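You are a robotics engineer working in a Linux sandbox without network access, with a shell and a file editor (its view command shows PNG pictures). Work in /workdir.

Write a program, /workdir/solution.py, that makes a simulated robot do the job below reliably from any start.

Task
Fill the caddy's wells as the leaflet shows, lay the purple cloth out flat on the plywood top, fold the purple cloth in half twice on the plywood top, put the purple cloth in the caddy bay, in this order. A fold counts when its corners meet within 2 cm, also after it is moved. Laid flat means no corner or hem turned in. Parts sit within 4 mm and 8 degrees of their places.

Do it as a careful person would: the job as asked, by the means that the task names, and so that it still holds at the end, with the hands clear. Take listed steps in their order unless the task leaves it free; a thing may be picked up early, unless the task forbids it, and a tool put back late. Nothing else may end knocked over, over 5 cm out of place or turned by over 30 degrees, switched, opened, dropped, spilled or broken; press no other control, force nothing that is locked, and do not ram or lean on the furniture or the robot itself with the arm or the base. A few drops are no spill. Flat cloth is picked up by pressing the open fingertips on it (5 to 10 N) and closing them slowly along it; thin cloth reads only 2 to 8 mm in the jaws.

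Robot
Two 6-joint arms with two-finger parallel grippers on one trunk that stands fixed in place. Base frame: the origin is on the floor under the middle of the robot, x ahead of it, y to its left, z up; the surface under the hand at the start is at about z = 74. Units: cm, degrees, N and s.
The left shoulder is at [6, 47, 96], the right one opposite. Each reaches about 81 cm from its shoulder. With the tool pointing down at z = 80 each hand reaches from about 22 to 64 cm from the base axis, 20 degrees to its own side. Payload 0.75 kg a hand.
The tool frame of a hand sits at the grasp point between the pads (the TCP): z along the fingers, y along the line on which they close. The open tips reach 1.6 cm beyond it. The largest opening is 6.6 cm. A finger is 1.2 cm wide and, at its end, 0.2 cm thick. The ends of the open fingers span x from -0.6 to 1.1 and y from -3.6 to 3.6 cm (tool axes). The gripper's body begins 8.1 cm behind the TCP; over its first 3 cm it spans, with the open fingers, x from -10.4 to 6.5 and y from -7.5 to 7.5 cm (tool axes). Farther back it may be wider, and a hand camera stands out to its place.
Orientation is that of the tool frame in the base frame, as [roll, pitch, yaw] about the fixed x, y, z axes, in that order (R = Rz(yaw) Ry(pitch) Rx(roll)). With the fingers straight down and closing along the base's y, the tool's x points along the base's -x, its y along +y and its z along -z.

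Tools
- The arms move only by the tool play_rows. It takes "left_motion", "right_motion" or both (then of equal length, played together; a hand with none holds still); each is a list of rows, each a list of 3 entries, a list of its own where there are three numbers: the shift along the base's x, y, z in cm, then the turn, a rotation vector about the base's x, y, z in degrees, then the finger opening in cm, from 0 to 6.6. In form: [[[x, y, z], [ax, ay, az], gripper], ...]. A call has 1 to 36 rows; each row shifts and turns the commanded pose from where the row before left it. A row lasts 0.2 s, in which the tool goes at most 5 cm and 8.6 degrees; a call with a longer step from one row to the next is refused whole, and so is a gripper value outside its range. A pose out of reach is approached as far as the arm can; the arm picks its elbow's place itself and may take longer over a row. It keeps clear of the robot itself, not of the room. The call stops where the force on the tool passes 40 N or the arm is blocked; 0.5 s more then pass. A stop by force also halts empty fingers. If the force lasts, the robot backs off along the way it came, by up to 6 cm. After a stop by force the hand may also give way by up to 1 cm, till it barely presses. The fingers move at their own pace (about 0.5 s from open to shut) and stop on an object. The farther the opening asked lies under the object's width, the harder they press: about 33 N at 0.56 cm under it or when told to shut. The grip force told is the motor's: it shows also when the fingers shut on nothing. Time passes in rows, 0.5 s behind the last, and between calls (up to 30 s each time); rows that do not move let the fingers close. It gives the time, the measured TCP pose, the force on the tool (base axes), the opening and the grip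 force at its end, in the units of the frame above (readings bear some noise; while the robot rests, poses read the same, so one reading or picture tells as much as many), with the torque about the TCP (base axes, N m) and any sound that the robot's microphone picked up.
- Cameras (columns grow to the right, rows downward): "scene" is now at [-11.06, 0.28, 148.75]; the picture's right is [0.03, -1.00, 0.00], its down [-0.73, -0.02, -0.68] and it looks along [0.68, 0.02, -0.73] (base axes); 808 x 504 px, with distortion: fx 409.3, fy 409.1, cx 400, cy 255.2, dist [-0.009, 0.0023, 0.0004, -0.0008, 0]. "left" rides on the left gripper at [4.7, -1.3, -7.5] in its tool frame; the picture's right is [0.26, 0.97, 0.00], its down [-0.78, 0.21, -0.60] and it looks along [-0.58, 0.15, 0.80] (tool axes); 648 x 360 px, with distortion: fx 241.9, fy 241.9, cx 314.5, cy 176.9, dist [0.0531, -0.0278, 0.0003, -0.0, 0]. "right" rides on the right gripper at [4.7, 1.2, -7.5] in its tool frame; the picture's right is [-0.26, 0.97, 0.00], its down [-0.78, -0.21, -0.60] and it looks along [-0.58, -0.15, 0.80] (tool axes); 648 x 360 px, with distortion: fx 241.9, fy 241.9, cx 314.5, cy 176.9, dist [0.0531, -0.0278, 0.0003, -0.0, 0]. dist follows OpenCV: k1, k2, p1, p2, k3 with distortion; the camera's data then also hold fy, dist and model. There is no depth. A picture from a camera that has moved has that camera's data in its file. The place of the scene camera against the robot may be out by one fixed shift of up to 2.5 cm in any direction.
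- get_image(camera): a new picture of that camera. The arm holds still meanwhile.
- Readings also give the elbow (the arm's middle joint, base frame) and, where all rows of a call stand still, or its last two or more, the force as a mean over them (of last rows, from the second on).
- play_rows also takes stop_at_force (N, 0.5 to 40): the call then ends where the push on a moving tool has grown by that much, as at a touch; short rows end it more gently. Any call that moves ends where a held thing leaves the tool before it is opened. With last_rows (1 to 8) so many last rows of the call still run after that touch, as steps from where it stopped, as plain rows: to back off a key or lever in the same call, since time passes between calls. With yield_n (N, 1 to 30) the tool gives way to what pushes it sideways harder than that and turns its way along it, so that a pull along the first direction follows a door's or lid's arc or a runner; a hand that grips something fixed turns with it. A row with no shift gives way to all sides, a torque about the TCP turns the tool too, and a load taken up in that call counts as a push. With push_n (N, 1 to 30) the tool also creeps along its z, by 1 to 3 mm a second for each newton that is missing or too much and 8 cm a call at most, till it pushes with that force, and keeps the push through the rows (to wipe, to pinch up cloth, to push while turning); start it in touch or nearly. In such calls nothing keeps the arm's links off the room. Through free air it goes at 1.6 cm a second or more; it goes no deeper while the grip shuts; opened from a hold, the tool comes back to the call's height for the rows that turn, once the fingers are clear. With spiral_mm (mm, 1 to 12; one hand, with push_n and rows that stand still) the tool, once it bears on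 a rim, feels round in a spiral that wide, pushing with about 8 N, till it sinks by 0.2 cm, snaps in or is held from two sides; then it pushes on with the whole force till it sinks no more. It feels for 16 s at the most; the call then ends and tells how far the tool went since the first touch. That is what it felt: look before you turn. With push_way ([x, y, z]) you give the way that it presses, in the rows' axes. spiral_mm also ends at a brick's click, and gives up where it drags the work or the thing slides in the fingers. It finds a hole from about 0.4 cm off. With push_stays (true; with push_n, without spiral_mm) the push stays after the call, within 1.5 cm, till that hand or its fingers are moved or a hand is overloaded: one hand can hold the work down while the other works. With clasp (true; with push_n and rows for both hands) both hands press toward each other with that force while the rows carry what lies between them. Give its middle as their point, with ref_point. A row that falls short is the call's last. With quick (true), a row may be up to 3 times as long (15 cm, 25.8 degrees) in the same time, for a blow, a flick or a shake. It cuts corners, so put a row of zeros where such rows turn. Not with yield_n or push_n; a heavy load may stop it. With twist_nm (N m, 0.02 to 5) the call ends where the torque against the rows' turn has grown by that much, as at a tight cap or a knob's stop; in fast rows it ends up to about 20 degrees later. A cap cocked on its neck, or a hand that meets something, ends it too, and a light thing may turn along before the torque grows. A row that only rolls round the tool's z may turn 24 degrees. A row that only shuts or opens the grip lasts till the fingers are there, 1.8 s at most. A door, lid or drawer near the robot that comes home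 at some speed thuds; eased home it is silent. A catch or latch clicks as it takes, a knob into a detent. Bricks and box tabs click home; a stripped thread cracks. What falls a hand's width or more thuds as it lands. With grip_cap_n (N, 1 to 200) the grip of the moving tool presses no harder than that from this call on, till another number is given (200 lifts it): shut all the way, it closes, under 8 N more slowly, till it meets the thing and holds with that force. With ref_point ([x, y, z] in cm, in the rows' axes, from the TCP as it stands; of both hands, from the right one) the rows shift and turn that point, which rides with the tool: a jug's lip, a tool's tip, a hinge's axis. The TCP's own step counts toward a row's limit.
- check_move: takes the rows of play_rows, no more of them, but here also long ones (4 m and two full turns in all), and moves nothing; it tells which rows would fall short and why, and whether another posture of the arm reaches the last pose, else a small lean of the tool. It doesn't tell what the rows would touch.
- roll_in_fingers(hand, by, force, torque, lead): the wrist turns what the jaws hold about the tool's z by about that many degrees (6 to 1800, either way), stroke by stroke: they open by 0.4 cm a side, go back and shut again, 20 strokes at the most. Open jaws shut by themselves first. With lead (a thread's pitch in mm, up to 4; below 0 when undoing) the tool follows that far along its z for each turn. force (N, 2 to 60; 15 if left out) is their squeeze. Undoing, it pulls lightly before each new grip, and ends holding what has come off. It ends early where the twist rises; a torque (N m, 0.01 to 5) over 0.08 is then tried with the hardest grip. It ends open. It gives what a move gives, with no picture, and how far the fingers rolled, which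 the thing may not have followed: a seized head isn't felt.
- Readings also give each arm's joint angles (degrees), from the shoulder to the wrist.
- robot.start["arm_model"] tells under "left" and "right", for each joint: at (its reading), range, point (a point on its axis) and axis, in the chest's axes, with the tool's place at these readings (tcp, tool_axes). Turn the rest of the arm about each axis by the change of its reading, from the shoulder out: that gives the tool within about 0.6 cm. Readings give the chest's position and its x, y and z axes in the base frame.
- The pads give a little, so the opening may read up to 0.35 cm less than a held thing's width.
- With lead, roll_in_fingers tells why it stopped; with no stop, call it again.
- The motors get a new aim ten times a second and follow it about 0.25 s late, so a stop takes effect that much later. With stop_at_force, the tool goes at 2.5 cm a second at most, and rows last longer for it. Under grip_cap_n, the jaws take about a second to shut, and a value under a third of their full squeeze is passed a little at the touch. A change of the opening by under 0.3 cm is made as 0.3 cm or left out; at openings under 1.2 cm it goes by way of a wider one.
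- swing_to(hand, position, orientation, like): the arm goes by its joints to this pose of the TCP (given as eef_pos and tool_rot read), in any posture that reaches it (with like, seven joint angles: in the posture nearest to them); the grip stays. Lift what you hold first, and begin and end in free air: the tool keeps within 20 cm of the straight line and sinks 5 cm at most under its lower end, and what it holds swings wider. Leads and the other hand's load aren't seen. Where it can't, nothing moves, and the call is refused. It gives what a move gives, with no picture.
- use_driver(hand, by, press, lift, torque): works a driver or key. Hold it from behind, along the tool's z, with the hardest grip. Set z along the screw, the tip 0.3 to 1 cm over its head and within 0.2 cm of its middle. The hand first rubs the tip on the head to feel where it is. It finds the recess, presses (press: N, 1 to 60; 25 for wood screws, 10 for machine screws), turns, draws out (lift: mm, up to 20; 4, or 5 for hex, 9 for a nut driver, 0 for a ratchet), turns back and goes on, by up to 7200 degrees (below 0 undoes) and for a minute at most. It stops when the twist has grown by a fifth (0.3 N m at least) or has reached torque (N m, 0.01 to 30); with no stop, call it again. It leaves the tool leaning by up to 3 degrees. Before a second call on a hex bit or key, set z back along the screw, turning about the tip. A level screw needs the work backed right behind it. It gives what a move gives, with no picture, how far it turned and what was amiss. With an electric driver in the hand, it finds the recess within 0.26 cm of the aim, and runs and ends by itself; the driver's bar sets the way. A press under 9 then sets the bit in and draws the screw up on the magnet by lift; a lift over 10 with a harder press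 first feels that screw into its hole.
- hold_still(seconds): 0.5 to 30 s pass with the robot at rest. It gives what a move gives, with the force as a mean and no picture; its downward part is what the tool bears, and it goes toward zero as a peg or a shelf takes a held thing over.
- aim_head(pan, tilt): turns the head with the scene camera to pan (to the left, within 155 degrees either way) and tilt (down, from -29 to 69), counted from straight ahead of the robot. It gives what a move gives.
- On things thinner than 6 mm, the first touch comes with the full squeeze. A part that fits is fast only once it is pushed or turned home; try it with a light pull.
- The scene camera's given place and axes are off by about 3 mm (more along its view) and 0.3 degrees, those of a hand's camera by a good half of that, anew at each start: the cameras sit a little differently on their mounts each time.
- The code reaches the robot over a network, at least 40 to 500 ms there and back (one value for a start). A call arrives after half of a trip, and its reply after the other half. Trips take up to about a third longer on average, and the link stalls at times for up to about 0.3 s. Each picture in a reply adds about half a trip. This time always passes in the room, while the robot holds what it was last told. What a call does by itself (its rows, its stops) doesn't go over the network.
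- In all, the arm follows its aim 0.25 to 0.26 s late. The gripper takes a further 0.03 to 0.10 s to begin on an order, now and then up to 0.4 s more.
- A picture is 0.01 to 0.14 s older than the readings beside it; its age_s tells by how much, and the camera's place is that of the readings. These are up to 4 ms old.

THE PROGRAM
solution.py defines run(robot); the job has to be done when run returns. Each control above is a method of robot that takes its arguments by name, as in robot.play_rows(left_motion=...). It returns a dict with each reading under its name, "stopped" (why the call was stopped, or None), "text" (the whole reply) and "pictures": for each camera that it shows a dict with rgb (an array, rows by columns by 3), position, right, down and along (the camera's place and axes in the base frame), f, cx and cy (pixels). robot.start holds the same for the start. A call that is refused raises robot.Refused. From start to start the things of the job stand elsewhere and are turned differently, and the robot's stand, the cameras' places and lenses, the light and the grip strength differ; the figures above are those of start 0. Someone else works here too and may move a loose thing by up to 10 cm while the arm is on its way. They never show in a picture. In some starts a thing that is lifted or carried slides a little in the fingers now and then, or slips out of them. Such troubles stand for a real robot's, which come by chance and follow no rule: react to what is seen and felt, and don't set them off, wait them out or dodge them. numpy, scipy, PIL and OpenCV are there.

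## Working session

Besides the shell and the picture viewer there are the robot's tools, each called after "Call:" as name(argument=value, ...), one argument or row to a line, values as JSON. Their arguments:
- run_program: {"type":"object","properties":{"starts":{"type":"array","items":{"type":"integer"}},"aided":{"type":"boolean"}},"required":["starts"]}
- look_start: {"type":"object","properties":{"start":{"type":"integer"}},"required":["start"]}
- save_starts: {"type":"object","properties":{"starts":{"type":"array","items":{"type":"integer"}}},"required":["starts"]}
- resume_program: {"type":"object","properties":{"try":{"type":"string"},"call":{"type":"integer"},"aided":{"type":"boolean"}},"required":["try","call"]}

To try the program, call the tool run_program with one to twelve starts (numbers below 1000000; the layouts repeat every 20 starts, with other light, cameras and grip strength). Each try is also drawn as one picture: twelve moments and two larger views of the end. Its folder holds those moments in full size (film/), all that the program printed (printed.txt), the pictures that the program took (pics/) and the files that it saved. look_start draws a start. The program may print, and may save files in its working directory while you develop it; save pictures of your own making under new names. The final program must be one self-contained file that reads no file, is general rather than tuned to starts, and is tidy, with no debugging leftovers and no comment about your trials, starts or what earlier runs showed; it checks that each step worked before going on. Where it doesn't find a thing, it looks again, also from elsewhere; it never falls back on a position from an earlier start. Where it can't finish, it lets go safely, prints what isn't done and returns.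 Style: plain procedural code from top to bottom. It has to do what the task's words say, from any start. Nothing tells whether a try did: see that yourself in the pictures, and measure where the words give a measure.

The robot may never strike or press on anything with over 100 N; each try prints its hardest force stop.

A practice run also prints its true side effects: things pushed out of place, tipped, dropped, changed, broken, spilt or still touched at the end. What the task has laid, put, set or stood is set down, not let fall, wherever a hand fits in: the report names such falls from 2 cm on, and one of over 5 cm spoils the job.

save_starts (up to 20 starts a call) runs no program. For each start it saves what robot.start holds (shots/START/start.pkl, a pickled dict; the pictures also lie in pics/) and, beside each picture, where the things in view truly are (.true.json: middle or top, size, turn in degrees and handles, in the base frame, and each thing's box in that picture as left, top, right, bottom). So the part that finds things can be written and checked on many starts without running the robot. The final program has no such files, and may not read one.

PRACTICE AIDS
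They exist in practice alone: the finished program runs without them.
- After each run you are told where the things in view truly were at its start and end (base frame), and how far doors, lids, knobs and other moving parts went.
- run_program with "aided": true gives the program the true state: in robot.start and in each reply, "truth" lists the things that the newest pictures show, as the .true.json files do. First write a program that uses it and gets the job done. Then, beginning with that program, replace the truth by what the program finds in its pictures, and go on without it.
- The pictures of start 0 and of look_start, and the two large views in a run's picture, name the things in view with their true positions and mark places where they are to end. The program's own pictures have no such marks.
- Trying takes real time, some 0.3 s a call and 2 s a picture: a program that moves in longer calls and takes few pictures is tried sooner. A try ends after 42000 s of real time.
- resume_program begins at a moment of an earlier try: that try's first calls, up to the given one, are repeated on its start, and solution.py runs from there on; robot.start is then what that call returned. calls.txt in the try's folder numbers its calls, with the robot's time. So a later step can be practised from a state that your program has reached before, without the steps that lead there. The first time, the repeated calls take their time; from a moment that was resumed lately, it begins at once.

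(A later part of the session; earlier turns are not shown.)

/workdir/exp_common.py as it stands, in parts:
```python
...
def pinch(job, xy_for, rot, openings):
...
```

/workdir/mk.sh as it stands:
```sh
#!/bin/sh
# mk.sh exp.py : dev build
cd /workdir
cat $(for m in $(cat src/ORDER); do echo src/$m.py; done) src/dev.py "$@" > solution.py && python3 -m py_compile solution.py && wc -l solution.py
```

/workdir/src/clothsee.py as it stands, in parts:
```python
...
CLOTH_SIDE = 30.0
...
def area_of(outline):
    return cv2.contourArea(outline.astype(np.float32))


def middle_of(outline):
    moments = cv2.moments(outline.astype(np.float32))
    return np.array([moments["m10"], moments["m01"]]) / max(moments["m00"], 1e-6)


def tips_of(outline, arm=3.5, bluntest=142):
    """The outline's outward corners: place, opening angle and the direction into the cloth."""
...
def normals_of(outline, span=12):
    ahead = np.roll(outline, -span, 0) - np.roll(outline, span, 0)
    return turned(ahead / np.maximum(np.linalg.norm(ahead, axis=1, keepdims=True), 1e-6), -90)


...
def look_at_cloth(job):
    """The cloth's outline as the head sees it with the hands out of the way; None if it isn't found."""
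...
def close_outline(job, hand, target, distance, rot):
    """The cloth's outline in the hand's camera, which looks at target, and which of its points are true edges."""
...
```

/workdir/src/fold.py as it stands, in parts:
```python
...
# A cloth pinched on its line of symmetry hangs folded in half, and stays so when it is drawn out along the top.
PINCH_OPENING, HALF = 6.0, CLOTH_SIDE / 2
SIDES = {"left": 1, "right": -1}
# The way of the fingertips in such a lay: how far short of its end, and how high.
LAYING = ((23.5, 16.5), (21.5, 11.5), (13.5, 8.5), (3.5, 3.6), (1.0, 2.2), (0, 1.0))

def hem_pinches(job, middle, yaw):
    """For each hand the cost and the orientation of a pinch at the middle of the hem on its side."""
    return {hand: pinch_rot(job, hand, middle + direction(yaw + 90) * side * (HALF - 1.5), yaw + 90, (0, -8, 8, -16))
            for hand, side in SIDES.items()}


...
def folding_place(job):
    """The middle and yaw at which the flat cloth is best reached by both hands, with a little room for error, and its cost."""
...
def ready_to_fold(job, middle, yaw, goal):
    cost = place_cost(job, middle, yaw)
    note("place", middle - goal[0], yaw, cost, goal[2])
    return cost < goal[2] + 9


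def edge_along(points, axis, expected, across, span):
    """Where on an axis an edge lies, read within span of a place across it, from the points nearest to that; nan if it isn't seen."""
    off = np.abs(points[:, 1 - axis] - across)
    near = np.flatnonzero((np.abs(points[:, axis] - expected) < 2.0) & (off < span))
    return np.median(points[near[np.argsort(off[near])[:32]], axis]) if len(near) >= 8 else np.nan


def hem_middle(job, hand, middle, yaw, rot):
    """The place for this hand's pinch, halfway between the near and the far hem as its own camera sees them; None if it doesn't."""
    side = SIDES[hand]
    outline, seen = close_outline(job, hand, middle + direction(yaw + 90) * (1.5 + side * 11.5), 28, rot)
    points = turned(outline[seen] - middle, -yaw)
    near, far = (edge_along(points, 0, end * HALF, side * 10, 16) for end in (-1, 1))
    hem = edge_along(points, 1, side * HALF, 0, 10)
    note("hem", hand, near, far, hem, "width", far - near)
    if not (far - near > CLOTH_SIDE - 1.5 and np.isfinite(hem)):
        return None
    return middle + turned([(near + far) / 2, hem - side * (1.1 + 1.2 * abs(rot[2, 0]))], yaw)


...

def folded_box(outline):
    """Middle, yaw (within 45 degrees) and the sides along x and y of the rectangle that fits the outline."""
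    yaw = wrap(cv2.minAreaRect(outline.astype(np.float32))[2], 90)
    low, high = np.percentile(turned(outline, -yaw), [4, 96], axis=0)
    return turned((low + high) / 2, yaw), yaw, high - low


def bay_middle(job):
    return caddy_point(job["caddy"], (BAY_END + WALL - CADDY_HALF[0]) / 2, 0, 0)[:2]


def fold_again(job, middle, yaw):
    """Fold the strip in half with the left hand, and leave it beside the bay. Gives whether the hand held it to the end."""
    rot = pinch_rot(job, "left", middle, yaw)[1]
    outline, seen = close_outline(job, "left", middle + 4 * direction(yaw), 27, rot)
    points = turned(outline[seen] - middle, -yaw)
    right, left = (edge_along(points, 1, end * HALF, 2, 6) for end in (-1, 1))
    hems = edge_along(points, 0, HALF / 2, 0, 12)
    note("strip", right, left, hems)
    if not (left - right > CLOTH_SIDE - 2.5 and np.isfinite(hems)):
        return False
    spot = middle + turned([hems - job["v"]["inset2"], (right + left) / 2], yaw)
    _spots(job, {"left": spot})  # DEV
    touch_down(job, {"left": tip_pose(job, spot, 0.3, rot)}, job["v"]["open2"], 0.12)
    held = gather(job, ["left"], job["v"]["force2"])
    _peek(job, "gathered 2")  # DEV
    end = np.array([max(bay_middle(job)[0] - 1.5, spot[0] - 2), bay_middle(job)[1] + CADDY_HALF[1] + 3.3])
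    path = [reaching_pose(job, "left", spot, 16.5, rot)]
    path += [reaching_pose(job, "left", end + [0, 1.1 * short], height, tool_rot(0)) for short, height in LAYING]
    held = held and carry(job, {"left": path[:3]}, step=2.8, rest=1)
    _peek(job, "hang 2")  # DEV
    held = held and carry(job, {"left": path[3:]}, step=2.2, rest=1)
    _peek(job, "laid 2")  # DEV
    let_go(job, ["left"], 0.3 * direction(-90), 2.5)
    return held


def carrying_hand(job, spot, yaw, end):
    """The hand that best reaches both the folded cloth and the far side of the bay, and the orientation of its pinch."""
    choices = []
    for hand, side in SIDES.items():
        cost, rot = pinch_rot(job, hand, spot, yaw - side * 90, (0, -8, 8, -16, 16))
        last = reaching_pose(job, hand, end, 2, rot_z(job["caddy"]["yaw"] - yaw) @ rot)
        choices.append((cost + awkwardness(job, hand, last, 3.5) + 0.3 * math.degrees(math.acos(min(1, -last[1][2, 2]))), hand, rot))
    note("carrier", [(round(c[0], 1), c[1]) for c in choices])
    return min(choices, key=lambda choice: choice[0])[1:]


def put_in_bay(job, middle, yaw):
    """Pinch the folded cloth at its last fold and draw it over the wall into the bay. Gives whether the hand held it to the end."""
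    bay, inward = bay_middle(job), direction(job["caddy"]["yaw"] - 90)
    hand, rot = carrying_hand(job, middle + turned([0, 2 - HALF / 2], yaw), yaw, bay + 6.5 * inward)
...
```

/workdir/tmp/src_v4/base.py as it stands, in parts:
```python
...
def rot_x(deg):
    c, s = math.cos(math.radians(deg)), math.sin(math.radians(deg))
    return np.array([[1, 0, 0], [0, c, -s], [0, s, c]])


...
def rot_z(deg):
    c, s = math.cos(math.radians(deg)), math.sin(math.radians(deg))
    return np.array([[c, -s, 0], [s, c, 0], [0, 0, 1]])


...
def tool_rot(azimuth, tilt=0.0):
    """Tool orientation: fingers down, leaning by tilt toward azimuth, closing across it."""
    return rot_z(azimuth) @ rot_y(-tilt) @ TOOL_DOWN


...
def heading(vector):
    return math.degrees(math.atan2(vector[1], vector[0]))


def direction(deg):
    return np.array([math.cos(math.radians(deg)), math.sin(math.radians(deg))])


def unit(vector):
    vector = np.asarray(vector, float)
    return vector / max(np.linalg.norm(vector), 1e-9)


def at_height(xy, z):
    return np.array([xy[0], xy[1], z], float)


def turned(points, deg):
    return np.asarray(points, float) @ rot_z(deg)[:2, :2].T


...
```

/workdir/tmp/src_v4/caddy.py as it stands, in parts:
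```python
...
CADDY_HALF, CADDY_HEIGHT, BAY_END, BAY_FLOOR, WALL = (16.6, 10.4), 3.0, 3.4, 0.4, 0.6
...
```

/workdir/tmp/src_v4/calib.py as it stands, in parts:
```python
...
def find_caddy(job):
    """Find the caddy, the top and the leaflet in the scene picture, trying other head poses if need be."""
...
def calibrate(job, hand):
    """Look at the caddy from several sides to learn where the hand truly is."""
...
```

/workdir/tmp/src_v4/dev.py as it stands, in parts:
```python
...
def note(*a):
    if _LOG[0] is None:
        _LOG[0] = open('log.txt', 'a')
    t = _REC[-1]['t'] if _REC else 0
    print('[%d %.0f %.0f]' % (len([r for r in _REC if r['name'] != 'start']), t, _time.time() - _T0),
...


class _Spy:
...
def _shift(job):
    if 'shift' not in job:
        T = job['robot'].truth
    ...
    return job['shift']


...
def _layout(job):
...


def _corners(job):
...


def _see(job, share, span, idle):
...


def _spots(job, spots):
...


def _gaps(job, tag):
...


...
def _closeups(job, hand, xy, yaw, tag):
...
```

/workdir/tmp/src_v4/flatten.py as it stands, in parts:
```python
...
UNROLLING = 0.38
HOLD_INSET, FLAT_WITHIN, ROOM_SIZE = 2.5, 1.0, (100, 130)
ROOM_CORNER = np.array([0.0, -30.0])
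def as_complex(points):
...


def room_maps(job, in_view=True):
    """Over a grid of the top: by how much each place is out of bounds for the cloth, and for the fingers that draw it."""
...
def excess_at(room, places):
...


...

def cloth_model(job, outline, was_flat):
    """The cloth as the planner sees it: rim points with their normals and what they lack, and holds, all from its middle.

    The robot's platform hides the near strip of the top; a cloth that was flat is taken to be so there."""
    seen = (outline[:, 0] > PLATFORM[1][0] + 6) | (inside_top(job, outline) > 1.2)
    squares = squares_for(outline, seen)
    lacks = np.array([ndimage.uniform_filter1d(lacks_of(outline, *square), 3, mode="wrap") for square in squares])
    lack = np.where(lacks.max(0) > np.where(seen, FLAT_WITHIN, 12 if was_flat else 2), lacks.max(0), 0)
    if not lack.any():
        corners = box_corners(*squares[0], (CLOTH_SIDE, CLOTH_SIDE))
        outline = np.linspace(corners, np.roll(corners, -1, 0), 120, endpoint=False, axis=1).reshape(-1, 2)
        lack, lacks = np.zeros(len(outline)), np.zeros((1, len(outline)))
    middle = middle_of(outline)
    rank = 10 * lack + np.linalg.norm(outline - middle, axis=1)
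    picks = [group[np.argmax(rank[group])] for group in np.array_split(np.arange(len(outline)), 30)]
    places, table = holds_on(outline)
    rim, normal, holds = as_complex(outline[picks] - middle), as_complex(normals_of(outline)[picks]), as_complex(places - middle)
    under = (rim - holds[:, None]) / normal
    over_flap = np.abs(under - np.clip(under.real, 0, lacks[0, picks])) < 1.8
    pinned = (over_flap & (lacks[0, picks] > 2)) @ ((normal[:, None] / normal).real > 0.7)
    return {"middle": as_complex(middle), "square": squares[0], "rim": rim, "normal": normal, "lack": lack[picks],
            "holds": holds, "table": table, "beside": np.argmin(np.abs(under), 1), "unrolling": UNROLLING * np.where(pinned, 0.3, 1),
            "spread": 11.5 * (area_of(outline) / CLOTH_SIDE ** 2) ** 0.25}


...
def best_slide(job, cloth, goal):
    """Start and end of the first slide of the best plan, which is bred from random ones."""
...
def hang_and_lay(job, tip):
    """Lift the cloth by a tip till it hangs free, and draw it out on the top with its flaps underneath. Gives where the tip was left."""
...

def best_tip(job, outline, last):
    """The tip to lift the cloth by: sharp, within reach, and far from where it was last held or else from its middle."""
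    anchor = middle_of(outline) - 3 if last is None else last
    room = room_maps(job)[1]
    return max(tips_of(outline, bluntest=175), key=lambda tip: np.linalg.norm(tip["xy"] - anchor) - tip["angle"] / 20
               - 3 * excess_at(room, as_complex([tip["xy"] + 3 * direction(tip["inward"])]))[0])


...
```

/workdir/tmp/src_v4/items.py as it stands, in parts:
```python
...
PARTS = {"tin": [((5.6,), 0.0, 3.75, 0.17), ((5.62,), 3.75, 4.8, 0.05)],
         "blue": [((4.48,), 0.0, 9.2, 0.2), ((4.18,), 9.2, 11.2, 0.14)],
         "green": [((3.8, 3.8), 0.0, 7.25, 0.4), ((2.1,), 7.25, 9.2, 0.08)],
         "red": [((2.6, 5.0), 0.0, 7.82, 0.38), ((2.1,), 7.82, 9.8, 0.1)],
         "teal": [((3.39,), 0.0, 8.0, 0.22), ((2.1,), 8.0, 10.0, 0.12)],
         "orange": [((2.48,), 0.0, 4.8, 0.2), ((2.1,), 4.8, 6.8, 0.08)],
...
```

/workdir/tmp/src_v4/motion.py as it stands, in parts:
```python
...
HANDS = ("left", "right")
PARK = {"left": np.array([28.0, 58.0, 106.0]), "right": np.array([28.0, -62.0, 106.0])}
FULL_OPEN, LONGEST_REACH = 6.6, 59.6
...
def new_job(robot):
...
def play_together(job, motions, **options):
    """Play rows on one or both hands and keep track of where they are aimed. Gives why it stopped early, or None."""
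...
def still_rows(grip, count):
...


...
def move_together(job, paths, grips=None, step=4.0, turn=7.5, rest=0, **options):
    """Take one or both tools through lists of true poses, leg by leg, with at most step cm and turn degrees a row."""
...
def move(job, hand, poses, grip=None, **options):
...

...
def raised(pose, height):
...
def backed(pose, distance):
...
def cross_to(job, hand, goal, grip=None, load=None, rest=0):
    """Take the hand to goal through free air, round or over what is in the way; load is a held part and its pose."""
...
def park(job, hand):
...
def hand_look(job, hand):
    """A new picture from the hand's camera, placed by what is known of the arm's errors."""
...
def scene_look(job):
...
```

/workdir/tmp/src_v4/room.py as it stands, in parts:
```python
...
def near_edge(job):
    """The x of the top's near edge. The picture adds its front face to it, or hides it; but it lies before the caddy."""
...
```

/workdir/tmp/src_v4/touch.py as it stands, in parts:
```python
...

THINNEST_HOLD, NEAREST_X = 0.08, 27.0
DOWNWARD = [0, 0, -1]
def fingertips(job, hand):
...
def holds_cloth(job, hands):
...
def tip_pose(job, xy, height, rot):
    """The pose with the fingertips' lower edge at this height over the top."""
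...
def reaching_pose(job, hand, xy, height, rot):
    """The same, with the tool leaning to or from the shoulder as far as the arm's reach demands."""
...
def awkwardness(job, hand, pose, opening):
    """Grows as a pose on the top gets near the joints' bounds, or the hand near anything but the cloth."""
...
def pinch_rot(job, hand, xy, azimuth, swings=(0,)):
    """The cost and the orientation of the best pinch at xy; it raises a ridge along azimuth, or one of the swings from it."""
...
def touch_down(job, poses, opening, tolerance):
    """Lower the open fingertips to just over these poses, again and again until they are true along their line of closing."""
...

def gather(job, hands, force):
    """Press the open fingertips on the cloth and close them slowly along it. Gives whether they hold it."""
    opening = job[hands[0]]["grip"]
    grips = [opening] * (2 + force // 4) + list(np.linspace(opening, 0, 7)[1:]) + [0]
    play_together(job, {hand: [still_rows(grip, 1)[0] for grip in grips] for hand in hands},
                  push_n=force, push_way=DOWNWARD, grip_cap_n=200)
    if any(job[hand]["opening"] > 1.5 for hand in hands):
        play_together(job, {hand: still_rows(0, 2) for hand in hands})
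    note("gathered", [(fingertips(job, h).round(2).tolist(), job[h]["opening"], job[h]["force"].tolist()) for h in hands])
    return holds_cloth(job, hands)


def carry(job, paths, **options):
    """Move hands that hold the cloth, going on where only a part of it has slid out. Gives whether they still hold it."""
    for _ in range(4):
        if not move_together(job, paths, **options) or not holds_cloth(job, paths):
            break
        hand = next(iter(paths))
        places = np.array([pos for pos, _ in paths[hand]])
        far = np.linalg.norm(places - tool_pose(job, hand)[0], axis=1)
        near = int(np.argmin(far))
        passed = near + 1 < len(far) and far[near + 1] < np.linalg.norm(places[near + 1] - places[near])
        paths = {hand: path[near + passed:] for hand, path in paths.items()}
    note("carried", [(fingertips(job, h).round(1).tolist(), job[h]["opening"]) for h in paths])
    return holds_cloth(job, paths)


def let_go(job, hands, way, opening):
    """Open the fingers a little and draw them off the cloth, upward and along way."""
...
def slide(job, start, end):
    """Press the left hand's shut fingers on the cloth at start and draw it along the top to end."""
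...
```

```bash
cd /workdir; cp -r src tmp/src_v5
python3 - <<'E'
import re
p='src/touch.py';s=open(p).read()
old=s[s.index('def gather('):s.index('def carry(')]
new='''def gather(job, hands, force, shut=0.0, drift=np.zeros(3)):
    """Press the open fingertips on the cloth and close them slowly along it, drifting meanwhile. Gives whether they hold it."""
    opening = job[hands[0]]["grip"]
    grips = np.linspace(opening, shut, 2 + int(opening - shut))[1:]
    rows = (still_rows(opening, 2 + force // 4) + [(drift / len(grips), np.zeros(3), grip) for grip in grips] + still_rows(shut, 1))
    play_together(job, dict.fromkeys(hands, rows), push_n=force, push_way=DOWNWARD, grip_cap_n=200)
    if any(job[hand]["opening"] > shut + 1.5 for hand in hands):
        play_together(job, dict.fromkeys(hands, still_rows(shut, 2)))
    note("gathered", [(fingertips(job, h).round(2).tolist(), job[h]["opening"], job[h]["force"].tolist()) for h in hands])
    return holds_cloth(job, hands)


def raise_ridge(job, poses):
    """Buckle the cloth between the fingers and leave it so: the next pinch there gathers it evenly from both sides."""
    touch_down(job, poses, PINCH_OPENING, 0.3)
    gather(job, list(poses), job["v"]["force0"], job["v"]["shut0"])
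    move_together(job, {hand: [raised(pose, 2), raised(backed(pose, 2), 4)] for hand, pose in poses.items()}, step=2)


'''
s=s.replace(old,new).replace('THINNEST_HOLD, NEAREST_X = 0.08, 27.0','THINNEST_HOLD, NEAREST_X, PINCH_OPENING = 0.08, 27.0, 6.0')
open(p,'w').write(s)

p='src/flatten.py';s=open(p).read()
s=s.replace('HOLD_INSET, FLAT_WITHIN, ROOM_SIZE = 2.5, 1.0, (100, 130)','HOLD_INSET, ROOM_SIZE = 2.5, (100, 130)')
s=s.replace('def cloth_model(job, outline, was_flat):','def cloth_model(job, outline, was_flat, within=1.2):')
s=s.replace('np.where(seen, FLAT_WITHIN, 12 if was_flat else 2)','np.where(seen, within, 12 if was_flat else 2)')
s=s.replace('''    return {"middle": as_complex(middle), "square": squares[0],''','''    return {"middle": as_complex(middle), "square": squares[0], "lacks": lack,''')
old=s[s.index('def best_tip('):]
new='''def best_tip(job, outline, last, aside):
    """The tip to lift the cloth by: sharp, within reach, and far from where it was last held or else from its middle.

    With aside, it is the one farthest from the cloth's longest chord instead."""
    anchor = middle_of(outline) - 3 if last is None else last
    room, tips = room_maps(job)[1], tips_of(outline, bluntest=175)
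    first = outline[np.argmax(np.linalg.norm(outline - middle_of(outline), axis=1))]
    across = turned(unit(outline[np.argmax(np.linalg.norm(outline - first, axis=1))] - first), 90)
    return max(tips, key=lambda tip: (2 * abs((tip["xy"] - first) @ across) if aside else np.linalg.norm(tip["xy"] - anchor))
               - tip["angle"] / 20 - 3 * excess_at(room, as_complex([tip["xy"] + 3 * direction(tip["inward"])]))[0])


def untuck(job, outline, lacks):
    """Lift a stretch of the rim that is turned under, so that it drops open, and draw it inward onto the top. Gives whether it was tried."""
    room, normals = room_maps(job)[1], normals_of(outline, 20)
    wide = ndimage.gaussian_filter1d(np.minimum(lacks, 5), 16, mode="wrap")
    flaps = np.clip(ndimage.maximum_filter1d(lacks, 17, mode="wrap"), 3, 6)
    spots = outline - normals * (flaps[:, None] + PINCH_OPENING / 2 + 0.6)
    side = direction(np.random.default_rng(int(10 * job["time"])).uniform(0, 360))
    merit = wide * (1 + 0.2 * normals @ side) * (lacks > 2) - excess_at(room, as_complex(spots)) - excess_at(room, as_complex(spots - 8 * normals))
    k = int(np.argmax(merit))
    cost, rot = pinch_rot(job, "left", spots[k], heading(normals[k]) + 90, (0, 180, -15, 15, 165, 195))
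    note("untuck", spots[k], normals[k], flaps[k], merit[k], cost)
    if merit[k] <= 0 or cost > 90:
        return False
    pose, hanging = tip_pose(job, spots[k], 0.2, rot), 2 * flaps[k] + 0.6
    cross_to(job, "left", raised(pose, 6), PINCH_OPENING)
    move(job, "left", [raised(pose, 2), pose], step=2.5)
    if gather(job, ["left"], 8):
        stops = ((-2, hanging + job["v"]["lift"]), (0, hanging + 1), (6, hanging / 2), (8.5, 1.5))
        carry(job, {"left": [reaching_pose(job, "left", spots[k] - far * normals[k], height, rot) for far, height in stops]}, step=2.2)
    let_go(job, ["left"], np.zeros(2), 3.5)
    return True


def lay_flat(job, goal):
    """Open the cloth out and bring it to where it can be folded. Gives its middle and yaw there, or None."""
    least, idle, lays, last, lack, within = np.inf, 0, 0, None, np.inf, 1.1
    for _ in range(70):
        if job["time"] > DEV_LIMIT: return None  # DEV
        outline = look_at_cloth(job)
        if outline is None:
            return None
        share = area_of(outline) / CLOTH_SIDE ** 2
        span = 2 * cv2.minEnclosingCircle(outline.astype(np.float32))[1]
        _see(job, share, span, idle)  # DEV
        stuck = idle >= (2 if share < 0.55 else 5 if share < 0.7 else 12)
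        if stuck or share < 0.28 or (0 <= lays < 3 and share < 0.55 and span < 37):
            last = hang_and_lay(job, best_tip(job, outline, last, stuck and share < 0.6))
            least, idle, lays, lack, within = np.inf, 0, max(lays, 0) + 1, np.inf, 1.1
            continue
        cloth = cloth_model(job, outline, lack == 0, within)
        lack = np.sqrt(cloth["lack"]).sum()
        note("lack", lack, cloth["lack"].max(), cloth["square"])
        if lack == 0 and ready_to_fold(job, *cloth["square"], goal):
            return cloth["square"]
        idle = 0 if lack < (0.88 if share > 0.6 else 0.94) * least or lack == 0 else idle + 1
        least, lays, last = min(least, lack), -1, None
        within = min(within + 0.3 * (share > 0.94), 2.0)
        if not (idle % 3 == 2 and share > 0.72 and cloth["lack"].max() > 2 and untuck(job, outline, cloth["lacks"])):
            slide(job, *best_slide(job, cloth, goal))
    return None
'''
s=s.replace(old,new)
open(p,'w').write(s)

p='src/fold.py';s=open(p).read()
s=s.replace('PINCH_OPENING, HALF = 6.0, CLOTH_SIDE / 2','HALF = CLOTH_SIDE / 2')
old=s[s.index('def hem_middle('):s.index('def folded_box(')]
new='''def hem_middle(job, hand, middle, yaw, rot, length):
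    """The place for this hand's pinch, between the near and the far hem as its own camera sees them; None if it doesn't."""
    side = SIDES[hand]
    outline, seen = close_outline(job, hand, middle + direction(yaw + 90) * (1.5 + side * 11.5), 28, rot)
    points = turned(outline[seen] - middle, -yaw)
    near, far = (edge_along(points, 0, end * length / 2, side * 10, 16) for end in (-1, 1))
    hems = np.array([edge_along(points, 1, side * HALF, end * 6, 6) for end in (-1, 1)])
    note("hem", hand, near, far, hems, "width", far - near)
    if not (np.isfinite(far - near) and np.isfinite(hems).any()):
        return None
    return middle + turned([(near + far) / 2 + job["v"]["bias1"], np.nanmean(hems) - side * (1.1 + 1.2 * abs(rot[2, 0]))], yaw)


def fold_once(job, middle, yaw):
    """Fold the flat cloth in half with both hands. Gives whether they held it to the end."""
    rots = {hand: rot for hand, (_, rot) in hem_pinches(job, middle, yaw).items()}
    raise_ridge(job, {hand: tip_pose(job, middle + direction(yaw + 90) * side * (HALF - 1.4 - 1.2 * abs(rots[hand][2, 0])), 0, rots[hand])
                      for hand, side in SIDES.items()})
    _flaps(job, "ridge 1", HANDS, yaw)  # DEV
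    spots = {hand: hem_middle(job, hand, middle, yaw, rots[hand], CLOTH_SIDE - 2) for hand in ("right", "left")}
    held = all(spot is not None for spot in spots.values())
    if held:
        _spots(job, spots)  # DEV
        touch_down(job, {hand: tip_pose(job, spots[hand], 0, rots[hand]) for hand in HANDS}, job["v"]["open1"], 0.12)
        held = gather(job, HANDS, job["v"]["force1"])
        _flaps(job, "gathered 1", HANDS, yaw, True)  # DEV
    if held:
        spots = {hand: (spots[hand] + fingertips(job, hand)[:2]) / 2 for hand in HANDS}
        line = spots["left"] - spots["right"]
        centre, half = (spots["left"] + spots["right"]) / 2, np.linalg.norm(line) / 2 + 0.15
        end = np.array([max(NEAREST_X + 2.5 + abs(rots["right"][2, 0]), near_edge(job) + 2.5), centre[1] + 1])
        stops = [(centre, heading(line), 5.5), (centre, heading(line), 15)] + [(end + [short, 0], 90, height) for short, height in LAYING]
        paths = {hand: [reaching_pose(job, hand, xy + side * half * direction(along), height, rot_z(along - heading(line)) @ rots[hand])
                        for xy, along, height in stops] for hand, side in SIDES.items()}
        held = carry(job, {hand: path[:1] for hand, path in paths.items()}, step=2, rest=1)
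        _flaps(job, "tent 1", HANDS, yaw)  # DEV
        held = held and carry(job, {hand: path[1:4] for hand, path in paths.items()}, step=2.8, rest=1)
        _flaps(job, "hang 1", HANDS, 0)  # DEV
        held = held and carry(job, {hand: path[4:] for hand, path in paths.items()}, step=2.2, rest=1)
        _flaps(job, "laid 1", HANDS, 0)  # DEV
    let_go(job, HANDS, 0.8 * direction(180), 2.0)
    park(job, "right")
    return held


'''
s=s.replace(old,new)
s=s.replace('LAYING = ((23.5, 16.5), (21.5, 11.5), (13.5, 8.5), (3.5, 3.6), (1.0, 2.2), (0, 1.0))','LAYING = ((22, 15), (20, 10.5), (13, 7.5), (3.5, 3.4), (1.0, 2.2), (0, 1.0))')
old=s[s.index('def fold_again('):]
new='''def fold_again(job, middle, yaw):
    """Fold the strip in half with the left hand, and leave it beside the bay. Gives whether the hand held it to the end."""
    rot = pinch_rot(job, "left", middle, yaw)[1]
    cross_to(job, "left", tip_pose(job, middle, 7, rot), PINCH_OPENING)
    raise_ridge(job, {"left": tip_pose(job, middle, 0.3, rot)})
    _flaps(job, "ridge 2", ["left"], yaw)  # DEV
    outline, seen = close_outline(job, "left", middle + 4 * direction(yaw), 27, rot)
    points = turned(outline[seen] - middle, -yaw)
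    right, left = (edge_along(points, 1, end * (HALF - 1), 2, 6) for end in (-1, 1))
    hems = edge_along(points, 0, HALF / 2, 0, 12)
    note("strip", right, left, hems)
    if not np.isfinite(left + right + hems):
        return False
    spot = middle + turned([hems - job["v"]["inset2"], (right + left) / 2 + job["v"]["bias2"]], yaw)
    _spots(job, {"left": spot})  # DEV
    touch_down(job, {"left": tip_pose(job, spot, 0.3, rot)}, job["v"]["open2"], 0.12)
    held = gather(job, ["left"], job["v"]["force2"])
    _flaps(job, "gathered 2", ["left"], yaw, True)  # DEV
    end = np.array([max(bay_middle(job)[0] - 2.5, NEAREST_X + 3), bay_middle(job)[1] + CADDY_HALF[1] + 7.5])
    path = [reaching_pose(job, "left", spot, 15, rot)]
    path += [reaching_pose(job, "left", end + [0, 1.1 * short], height, tool_rot(0)) for short, height in LAYING]
    held = held and carry(job, {"left": path[:3]}, step=2.8, rest=1)
    _flaps(job, "hang 2", ["left"], 0, True)  # DEV
    held = held and carry(job, {"left": path[3:]}, step=2.2, rest=1)
    _flaps(job, "laid 2", ["left"], 0, True)  # DEV
    let_go(job, ["left"], 0.8 * direction(-90), 2.5)
    return held


def carrying_hand(job, spot, yaw, end):
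    """The hand that best reaches both the folded cloth and the far side of the bay, and the orientation of its pinch."""
    choices = []
    for hand, lean, tilt in [(hand, job["v"]["lean3"] + more, tilt) for hand in HANDS for more in (0, 4, 8, 12) for tilt in range(-16, 25, 4)]:
        rot = rot_z(yaw) @ rot_x(lean) @ tool_rot(0, tilt)
        last = reaching_pose(job, hand, end, 2, tool_rot(job["caddy"]["yaw"]))
        cost = (awkwardness(job, hand, tip_pose(job, spot, 3 * rot[2, 1], rot), FULL_OPEN) + awkwardness(job, hand, last, 3.5)
                + 0.5 * (lean + abs(tilt)) + 0.3 * math.degrees(math.acos(min(1, -last[1][2, 2]))))
        choices.append((cost, hand, rot, lean, tilt))
    note("carrier", [min((round(c[0], 1), c[1], c[3], c[4]) for c in choices if c[1] == h) for h in HANDS])
    return min(choices, key=lambda choice: choice[0])[1:3]


def put_in_bay(job, middle, yaw, size):
    """Take the folded cloth by its last fold and draw it over the wall into the bay. Gives whether the hand held it to the end."""
    bay, inward = bay_middle(job), direction(job["caddy"]["yaw"] - 90)
    opening = job["v"]["open3"]
    hand, rot = carrying_hand(job, middle + turned([0, opening / 2 - 0.8 - size[1] / 2], yaw), yaw, bay + 5 * inward)
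    outline, seen = close_outline(job, hand, middle + turned([3, -size[1] / 2 + 1], yaw), 24, rot)
    points = turned(outline[seen] - middle, -yaw)
    fold = edge_along(points, 1, -size[1] / 2, 0, 6)
    note("square", fold, size)
    held = bool(np.isfinite(fold))
    if held:
        spot = middle + turned([0, fold + opening / 2 - 0.8], yaw)
        touch_down(job, {hand: tip_pose(job, spot, max(opening / 2 * rot[2, 1], 0.4), rot)}, opening, 0.3)
        _flaps(job, "over 3", [hand], yaw, True)  # DEV
        drift = at_height(direction(yaw + 90) * job["v"]["drift3"] * opening / 2, -max(opening / 2 * rot[2, 1] - 0.5, 0))
        held = gather(job, [hand], job["v"]["force3"], 0.0, drift)
        _flaps(job, "gathered 3", [hand], yaw, True)  # DEV
        level = tool_rot(job["caddy"]["yaw"])
        path = [reaching_pose(job, hand, fingertips(job, hand)[:2], job["v"]["high3"] - 1, rot)]
        path += [reaching_pose(job, hand, bay + far * inward, height, level) for far, height in ((-9, job["v"]["high3"]), (-3, 7.5), (4, 4.5), (5, 1.8))]
        held = held and carry(job, {hand: path[:2]}, step=2.2)
        _flaps(job, "lifted 3", [hand], 0)  # DEV
        held = held and carry(job, {hand: path[2:]}, step=2.2, rest=1)
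        _flaps(job, "laid 3", [hand], 0, True)  # DEV
        let_go(job, [hand], 0.3 * inward, 3.0)
    _closeups(job, hand, bay, 0, "bay")  # DEV
    park(job, hand)
    return held
'''
s=s.replace(old,new)
open(p,'w').write(s)

p='src/dev.py';s=open(p).read()
s+='''

def _flaps(job, tag, hands, yaw, look=False):
    if look:
        for h in hands: hand_look(job, h)
        scene_look(job)
    c = _corners(job)
    if c is None: return
    for h in hands:
        tip = fingertips(job, h)
        local = np.c_[turned(c[:, :2] - tip[:2], -yaw), c[:, 2] - 74.1]
        near = np.argsort(np.linalg.norm(local[:, :2], axis=1))[:2] if len(hands) > 1 else range(4)
        note('FLAPS', tag, h, 'tip', tip.round(1), 'hold', job[h]['opening'], ' '.join('%s%s' % ('ABCD'[k], local[k].round(1).tolist()) for k in sorted(near)), 'top', job['robot'].truth['purple cloth']['top_z'])
'''
open(p,'w').write(s)
E
cat > exp_k2.py <<'E'


DEV_LIMIT = 380
BASE = dict(lift=3.5, force0=12, shut0=3.5, open1=6.0, force1=12, bias1=0.5, inset2=7.4, open2=6.0, force2=12, bias2=0.3,
            open3=6.0, lean3=6, drift3=0.0, force3=8, high3=9)
VARIANTS = [dict(),
            dict(lift=6, shut0=2.5, open1=5.0, open2=5.0, open3=5.0, drift3=1.0, lean3=8),
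            dict(force0=16, force1=16, force2=16, open3=5.0, lean3=16, drift3=1.0, force3=4),
            dict(lift=6, force0=8, force1=8, force2=8, shut0=2.5, open3=5.0, force3=12)]


def run(robot):
    robot = _Spy(robot)
    job = new_job(robot)
    layout = _layout(job)
    job['v'] = BASE | VARIANTS[[0, 1, 2, 3, 4, 6, 8, 10, 12, 15, 16, 17, 5, 7, 9, 11, 13, 14, 18, 19].index(layout) % 4]
    note('LAYOUT', layout, job['v'])
    move_together(job, {h: [(PARK[h], tool_rot(0))] for h in HANDS}, step=4.8, turn=8)
    find_caddy(job)
    if robot.truth: _shift(job)
    calibrate(job, 'right')
    park(job, 'right')
    calibrate(job, 'left')
    job['seated'] = set(PARTS)
    goal = folding_place(job)
    note('GOAL', goal, bay_middle(job))
    flat = lay_flat(job, goal)
    note('FLAT', flat)
    if flat is None: return
    _gaps(job, 'flat')
    held = fold_once(job, *flat)
    box = folded_box(look_at_cloth(job))
    note('FOLD1', held, box); _gaps(job, 'fold1')
    if not held or abs(box[2][0] - 15) > 4: return
    held = fold_again(job, *box[:2])
    _closeups(job, 'left', bay_middle(job) + [0, 25], 0, 'fold2')
    box = folded_box(look_at_cloth(job))
    note('FOLD2', held, box); _gaps(job, 'fold2')
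    if not held: return
    held = put_in_bay(job, *box)
    box = folded_box(look_at_cloth(job))
    note('BAY', held, box, bay_middle(job)); _gaps(job, 'bay')
E
cat fake4.py; grep -n "def near_edge" -A6 src/*.py; grep -n "def hand_points" -B8 -A14 src/room.py
```

```text
# dry run of the cloth steps with a drawn cloth: fake4.py LAYOUT
import sys,os,numpy as np,lib0,cv2
src=open('/workdir/solution.py').read();G={};exec(compile(src,'solution.py','exec'),G)
S,T=lib0.load(int(sys.argv[1]));os.chdir('/tmp')
A=np.array
st={'poly':A([[38,20],[55,24],[50,38],[40,36.]]),'n':0}
class Fake:
    class Refused(Exception): pass
    def __init__(s):
        s.start=dict(S,truth=list(T.values()))
        s.pose={h:G['reading'](s.start,h) for h in ('left','right')};s.cmd=dict(s.pose);s.g={'left':6.6,'right':6.6};s.t=0;s.first=True
        s.mount={}
        for h in s.pose:
            c=G['camera_of'](S['pictures'][h]);p,r=s.pose[h];s.mount[h]=(r.T@(c['pos']-p),c['axes']@r)
    def rep(s):
        d=dict(t=s.t,stopped=None,text='',pictures={},truth=list(T.values()))
        for h,(p,r) in s.pose.items():
            d.update({h+'_eef_pos':list(p),h+'_tool_rot':list(G['Rotation'].from_matrix(r).as_euler('xyz',degrees=True)),h+'_opening':max(.2,s.g[h]),h+'_contact_force':[0,0,0],h+'_gripper_force':0})
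        return d
    def play_rows(s,**k):
        n=0
        for h in s.pose:
            rows=k.get(h+'_motion',[]);assert len(rows)<=36;n=max(n,len(rows))
            for a,b,g in rows:
                assert np.linalg.norm(a)<=5 and np.linalg.norm(b)<=8.6 and 0<=g<=6.6,(a,b,g)
                s.cmd[h]=(s.cmd[h][0]+a,G['rot_vec'](b)@s.cmd[h][1]);s.g[h]=g
                qc=G['inverse'](h,*s.cmd[h]);q=G['inverse'](h,*s.pose[h]);one=np.ones(6)
                s.pose[h]=G['forward'](h,np.clip(q,qc-G['joint_lead'](qc,one),qc-G['joint_lead'](qc,-one)))
                st.setdefault('track',[]).append((h,s.pose[h],g))
        s.t+=.2*n+.6
        return s.rep()
    def aim_head(s,**k): return s.rep()
    def hold_still(s,**k): return s.rep()
    def get_image(s,camera):
        p=dict(S['pictures'][camera])
        if s.first: s.first=False
        else:
            if camera!='scene':
                pos,rot=s.pose[camera];m=s.mount[camera];ax=m[1]@rot.T
                p.update(position=pos+rot@m[0],right=ax[0],down=ax[1],along=ax[2])
            cam=G['camera_of'](p);im=np.full(p['rgb'].shape,(200,170,125),np.uint8);im[:30]=120
            P=st['poly'];P=np.vstack([np.linspace(a,b,20) for a,b in zip(P,np.roll(P,-1,0))])
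            if camera=='scene': cam=G['moved'](cam,st['job']['scene_error'])
            cv2.fillPoly(im,[(G['project'](cam,np.c_[P,np.full(len(P),74.2)])*8).astype(np.int32)],(120,70,150),cv2.LINE_AA,3);p['rgb']=im
        return dict(s.rep(),pictures={camera:p})
def after(name,fn):
    f=G[name]
    def g(job,*a):
        st['job']=job;t0=job['time'];r=f(job,*a);fn(job,r,*a);print(name,round(job['time']-t0,1),r if name!='find_caddy' else '');return r
    G[name]=g
box=G['box_corners']
G['calibrate']=lambda job,h:True
after('find_caddy',lambda *a:0)
after('folding_place',lambda job,r:st.update(goal=r))
after('hang_and_lay',lambda job,*a:st.update(poly=A([[26,45],[54,33],[66,45],[54,57.]])))
def slid(job,*a):
    st['n']+=1;st['poly']=box(A([45,40]),20,(30,30)) if st['n']==1 else box(st['goal'][0]+[.5,.4],2,(30,30))
after('slide',slid)
after('fold_once',lambda job,*a:st.update(poly=box(A([max(29.5,G['near_edge'](job)+1)+7,st['goal'][0][1]+1]),1,(14.8,29.7))))
after('fold_again',lambda job,*a:st.update(poly=box(G['bay_middle'](job)+[1,20.8],1,(14.8,14.8))))
after('put_in_bay',lambda job,*a:st.update(poly=box(G['bay_middle'](job)+[0,0],1,(14.8,14.8))))
if os.path.exists('log.txt'): os.remove('log.txt')
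G['run'](Fake())
job=st['job'];worst={}
for h,(p,r),g in st['track']:
    P=p+G['hand_points'](round(g,1))@r.T
    for k,v in (('things',G['clearance'](job,P).min()),('caddy',G['caddy_distance'](job,P).min()),('margin',G['joint_margin'](G['inverse'](h,p,r)))):
        if v<worst.get((h,k),(99,))[0]: worst[h,k]=(round(float(v),1),p.round(0).tolist())
print(worst)
src/room.py:72:def near_edge(job):
src/room.py-73-    """The x of the top's near edge. The picture adds its front face to it, or hides it; but it lies before the caddy."""
src/room.py-74-    return min(job["top"][:, 0].min() + 2.5, job["caddy"]["pos"][0] - CADDY_HALF[0] - 3.5)
src/room.py-75-
src/room.py-76-
src/room.py-77-def leaflet_distance(job, points):
src/room.py-78-    """Distance to the leaflet, which leans back from its foot."""
134-BODY_POINTS = np.vstack([
135-    lattice([-3, 0, 3], np.linspace(-7.5, 7.5, 9), [-8.1]), lattice([-3, 3], [-7.5, -4, 4, 7.5], [-11]),
136-    lattice([-3.5, 3.5], [-3.5, 0, 3.5], [-15, -20]),
137-    *[lattice([x], [-2.6, 0, 2.6], [z]) for x, z in ((3.7, -7.6), (5.6, -6.4), (6.6, -8.3), (6.0, -10.5))],
138-    *[lattice([x], [-2.8, 0, 2.8], [z]) for x, z in ((-5.5, -9), (-8, -8.5), (-10.4, -9.3), (-13, -11), (-16, -12.5), (-16, -15))]])
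139-
140-
141-@functools.lru_cache(maxsize=64)
142:def hand_points(opening):
143-    """Points on the hand's surface, in the tool's axes."""
144-    finger = np.vstack([lattice(np.linspace(low, high, 3), [opening / 2, opening / 2 + thickness], [z])
145-                        for z, low, high, thickness in FINGER_SECTIONS])
146-    return np.vstack([finger, finger * [1, -1, 1], BODY_POINTS])
```

```bash
cd /workdir; ./mk.sh exp_k2.py; sed -i 's/\[1,20.8\]/[-2.5,21.8]/' fake4.py; for l in 0 1 2 3 4 6 12 15; do echo == $l; python3 fake4.py $l 2>&1 | tail -7 | cut -c1-330; grep -E "carrier|hem |strip|square" /tmp/log.txt; done
```

```text
2623 solution.py
== 0
hang_and_lay 16.8 [64.5 51. ]
slide 10.4 None
slide 9.4 None
fold_once 38.6 True
fold_again 29.0 True
put_in_bay 27.4 True
{('left', 'things'): (1.6, [29.0, 7.0, 76.0]), ('left', 'caddy'): (2.4, [34.0, 5.0, 76.0]), ('left', 'margin'): (4.0, [65.0, 51.0, 77.0]), ('right', 'things'): (1.7, [39.0, 5.0, 76.0]), ('right', 'caddy'): (1.4, [36.0, -14.0, 77.0]), ('right', 'margin'): (1.9, [38.0, 6.0, 76.0])}
[33 68 4] hem right -15.2 14.93 [-15.12, -15.08] width 30.13
[35 70 4] hem left -15.2 14.94 [15.03, 15.03] width 30.14
[56 109 4] strip -14.98 14.88 7.5
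[73 131 5] carrier [(np.float64(17.9), 'left', 6, 0), (np.float64(8.2), 'right', 10, 0)]
[75 138 5] square -7.48 [15.04, 15.17]
== 1
hang_and_lay 17.0 [69.5 50.5]
slide 10.4 None
slide 9.4 None
fold_once 37.8 True
fold_again 28.8 True
put_in_bay 27.6 True
{('left', 'things'): (2.1, [47.0, 6.0, 76.0]), ('left', 'caddy'): (1.8, [38.0, 4.0, 76.0]), ('left', 'margin'): (1.8, [70.0, 50.0, 77.0]), ('right', 'things'): (1.2, [47.0, 6.0, 77.0]), ('right', 'caddy'): (1.3, [45.0, -14.0, 77.0]), ('right', 'margin'): (-20.9, [42.0, 9.0, 77.0])}
[33 69 5] hem right -15.11 15.06 [-15.14, -15.13] width 30.16
[35 71 5] hem left -15.11 15.04 [15.01, 15.02] width 30.15
[56 109 5] strip -14.95 14.93 7.47
[73 131 6] carrier [(np.float64(65.7), 'left', 8, 0), (np.float64(35.5), 'right', 8, 20)]
[75 138 6] square -7.46 [15.04, 15.23]
== 2
hang_and_lay 17.0 [64.5 58.5]
slide 9.0 None
slide 9.4 None
fold_once 40.2 True
fold_again 28.6 True
put_in_bay 25.8 True
{('left', 'things'): (0.6, [27.0, 16.0, 76.0]), ('left', 'caddy'): (1.1, [33.0, 15.0, 77.0]), ('left', 'margin'): (2.1, [66.0, 58.0, 87.0]), ('right', 'things'): (-0.2, [50.0, 15.0, 86.0]), ('right', 'caddy'): (1.2, [37.0, 16.0, 76.0]), ('right', 'margin'): (-0.8, [37.0, 16.0, 76.0])}
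[33 65 4] hem right -15.25 14.88 [-15.12, -15.09] width 30.13
[35 67 4] hem left -15.25 14.89 [15.04, 15.03] width 30.14
[56 107 4] strip -14.93 14.92 7.45
[73 129 5] carrier [(np.float64(51.2), 'left', 16, 0), (np.float64(69.6), 'right', 20, 16)]
[75 133 5] square -7.48 [15.15, 15.2]
== 3
hang_and_lay 17.0 [65.5 55. ]
slide 9.6 None
slide 9.4 None
fold_once 39.2 True
fold_again 28.2 True
put_in_bay 26.2 True
{('left', 'things'): (0.6, [27.0, 11.0, 76.0]), ('left', 'caddy'): (1.1, [32.0, -10.0, 77.0]), ('left', 'margin'): (1.2, [32.0, -9.0, 80.0]), ('right', 'things'): (1.1, [35.0, 11.0, 76.0]), ('right', 'caddy'): (2.3, [35.0, 11.0, 76.0]), ('right', 'margin'): (1.0, [34.0, 11.0, 76.0])}
[33 66 4] hem right -15.22 14.9 [-15.13, -15.08] width 30.12
[35 68 4] hem left -15.24 14.91 [15.07, 15.05] width 30.14
[56 107 4] strip -14.94 14.91 7.46
[73 129 5] carrier [(np.float64(24.1), 'left', 6, 0), (np.float64(35.6), 'right', 10, 4)]
[75 133 5] square -7.47 [15.23, 15.25]
== 4
hang_and_lay 16.8 [65.5 54. ]
slide 10.4 None
slide 8.8 None
fold_once 38.4 True
fold_again 28.6 True
put_in_bay 26.8 True
{('left', 'things'): (2.1, [29.0, 8.0, 76.0]), ('left', 'caddy'): (0.7, [40.0, -10.0, 77.0]), ('left', 'margin'): (1.0, [40.0, -11.0, 88.0]), ('right', 'things'): (1.2, [42.0, 9.0, 77.0]), ('right', 'caddy'): (1.3, [42.0, 9.0, 77.0]), ('right', 'margin'): (0.6, [42.0, 10.0, 76.0])}
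[33 67 4] hem right -15.11 15.01 [-15.07, -15.09] width 30.12
[35 69 4] hem left -15.11 15.05 [15.06, 15.06] width 30.16
[56 107 4] strip -14.94 14.9 7.44
[73 129 5] carrier [(np.float64(13.6), 'left', 6, 0), (np.float64(32.6), 'right', 18, 8)]
[75 134 5] square -7.47 [15.21, 15.15]
== 6
hang_and_lay 16.8 [64.5 41. ]
slide 11.0 None
slide 10.0 None
fold_once 37.2 True
fold_again 29.4 True
put_in_bay 25.6 True
{('left', 'things'): (2.1, [30.0, 27.0, 77.0]), ('left', 'caddy'): (2.9, [34.0, -5.0, 76.0]), ('left', 'margin'): (1.2, [34.0, -5.0, 76.0]), ('right', 'things'): (2.1, [30.0, -1.0, 77.0]), ('right', 'caddy'): (1.4, [40.0, -24.0, 77.0]), ('right', 'margin'): (3.7, [43.0, -1.0, 83.0])}
[33 71 3] hem right -15.11 15.03 [-15.16, -15.1] width 30.14
[35 73 3] hem left -15.12 15.04 [15.04, 15.03] width 30.16
[56 112 3] strip -14.93 14.93 7.46
[73 135 4] carrier [(np.float64(271.5), 'left', 8, 20), (np.float64(28.1), 'right', 8, 0)]
[75 140 4] square -7.48 [15.2, 15.22]
== 12
hang_and_lay 16.6 [64.5 46. ]
slide 10.2 None
slide 10.2 None
fold_once 37.8 True
fold_again 29.0 True
put_in_bay 26.2 True
{('left', 'things'): (1.5, [43.0, 1.0, 76.0]), ('left', 'caddy'): (2.5, [37.0, 0.0, 76.0]), ('left', 'margin'): (1.5, [66.0, 46.0, 87.0]), ('right', 'things'): (2.1, [30.0, 1.0, 77.0]), ('right', 'caddy'): (1.4, [39.0, -19.0, 77.0]), ('right', 'margin'): (1.1, [42.0, 1.0, 76.0])}
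[33 69 4] hem right -15.05 15.11 [-15.17, -15.12] width 30.17
[35 71 4] hem left -15.05 15.1 [15.01, 15.0] width 30.14
[56 110 5] strip -14.93 14.92 7.47
[73 133 5] carrier [(np.float64(72.7), 'left', 6, 0), (np.float64(5.8), 'right', 6, 0)]
[75 139 6] square -7.46 [15.17, 15.18]
== 15
hang_and_lay 16.6 [64.5 46.5]
slide 11.0 None
slide 10.0 None
fold_once 38.0 True
fold_again 29.2 True
put_in_bay 26.4 True
{('left', 'things'): (0.6, [27.0, 1.0, 76.0]), ('left', 'caddy'): (3.0, [27.0, 1.0, 76.0]), ('left', 'margin'): (1.6, [66.0, 47.0, 87.0]), ('right', 'things'): (0.2, [37.0, -2.0, 82.0]), ('right', 'caddy'): (1.4, [30.0, -18.0, 77.0]), ('right', 'margin'): (2.8, [43.0, 2.0, 83.0])}
[33 69 4] hem right -15.26 14.88 [-15.15, -15.12] width 30.14
[35 71 4] hem left -15.26 14.88 [15.01, 15.03] width 30.14
[56 111 4] strip -14.95 14.91 7.48
[73 133 5] carrier [(np.float64(52.8), 'left', 8, 0), (np.float64(26.7), 'right', 8, 0)]
[75 139 5] square -7.48 [15.14, 15.21]
```

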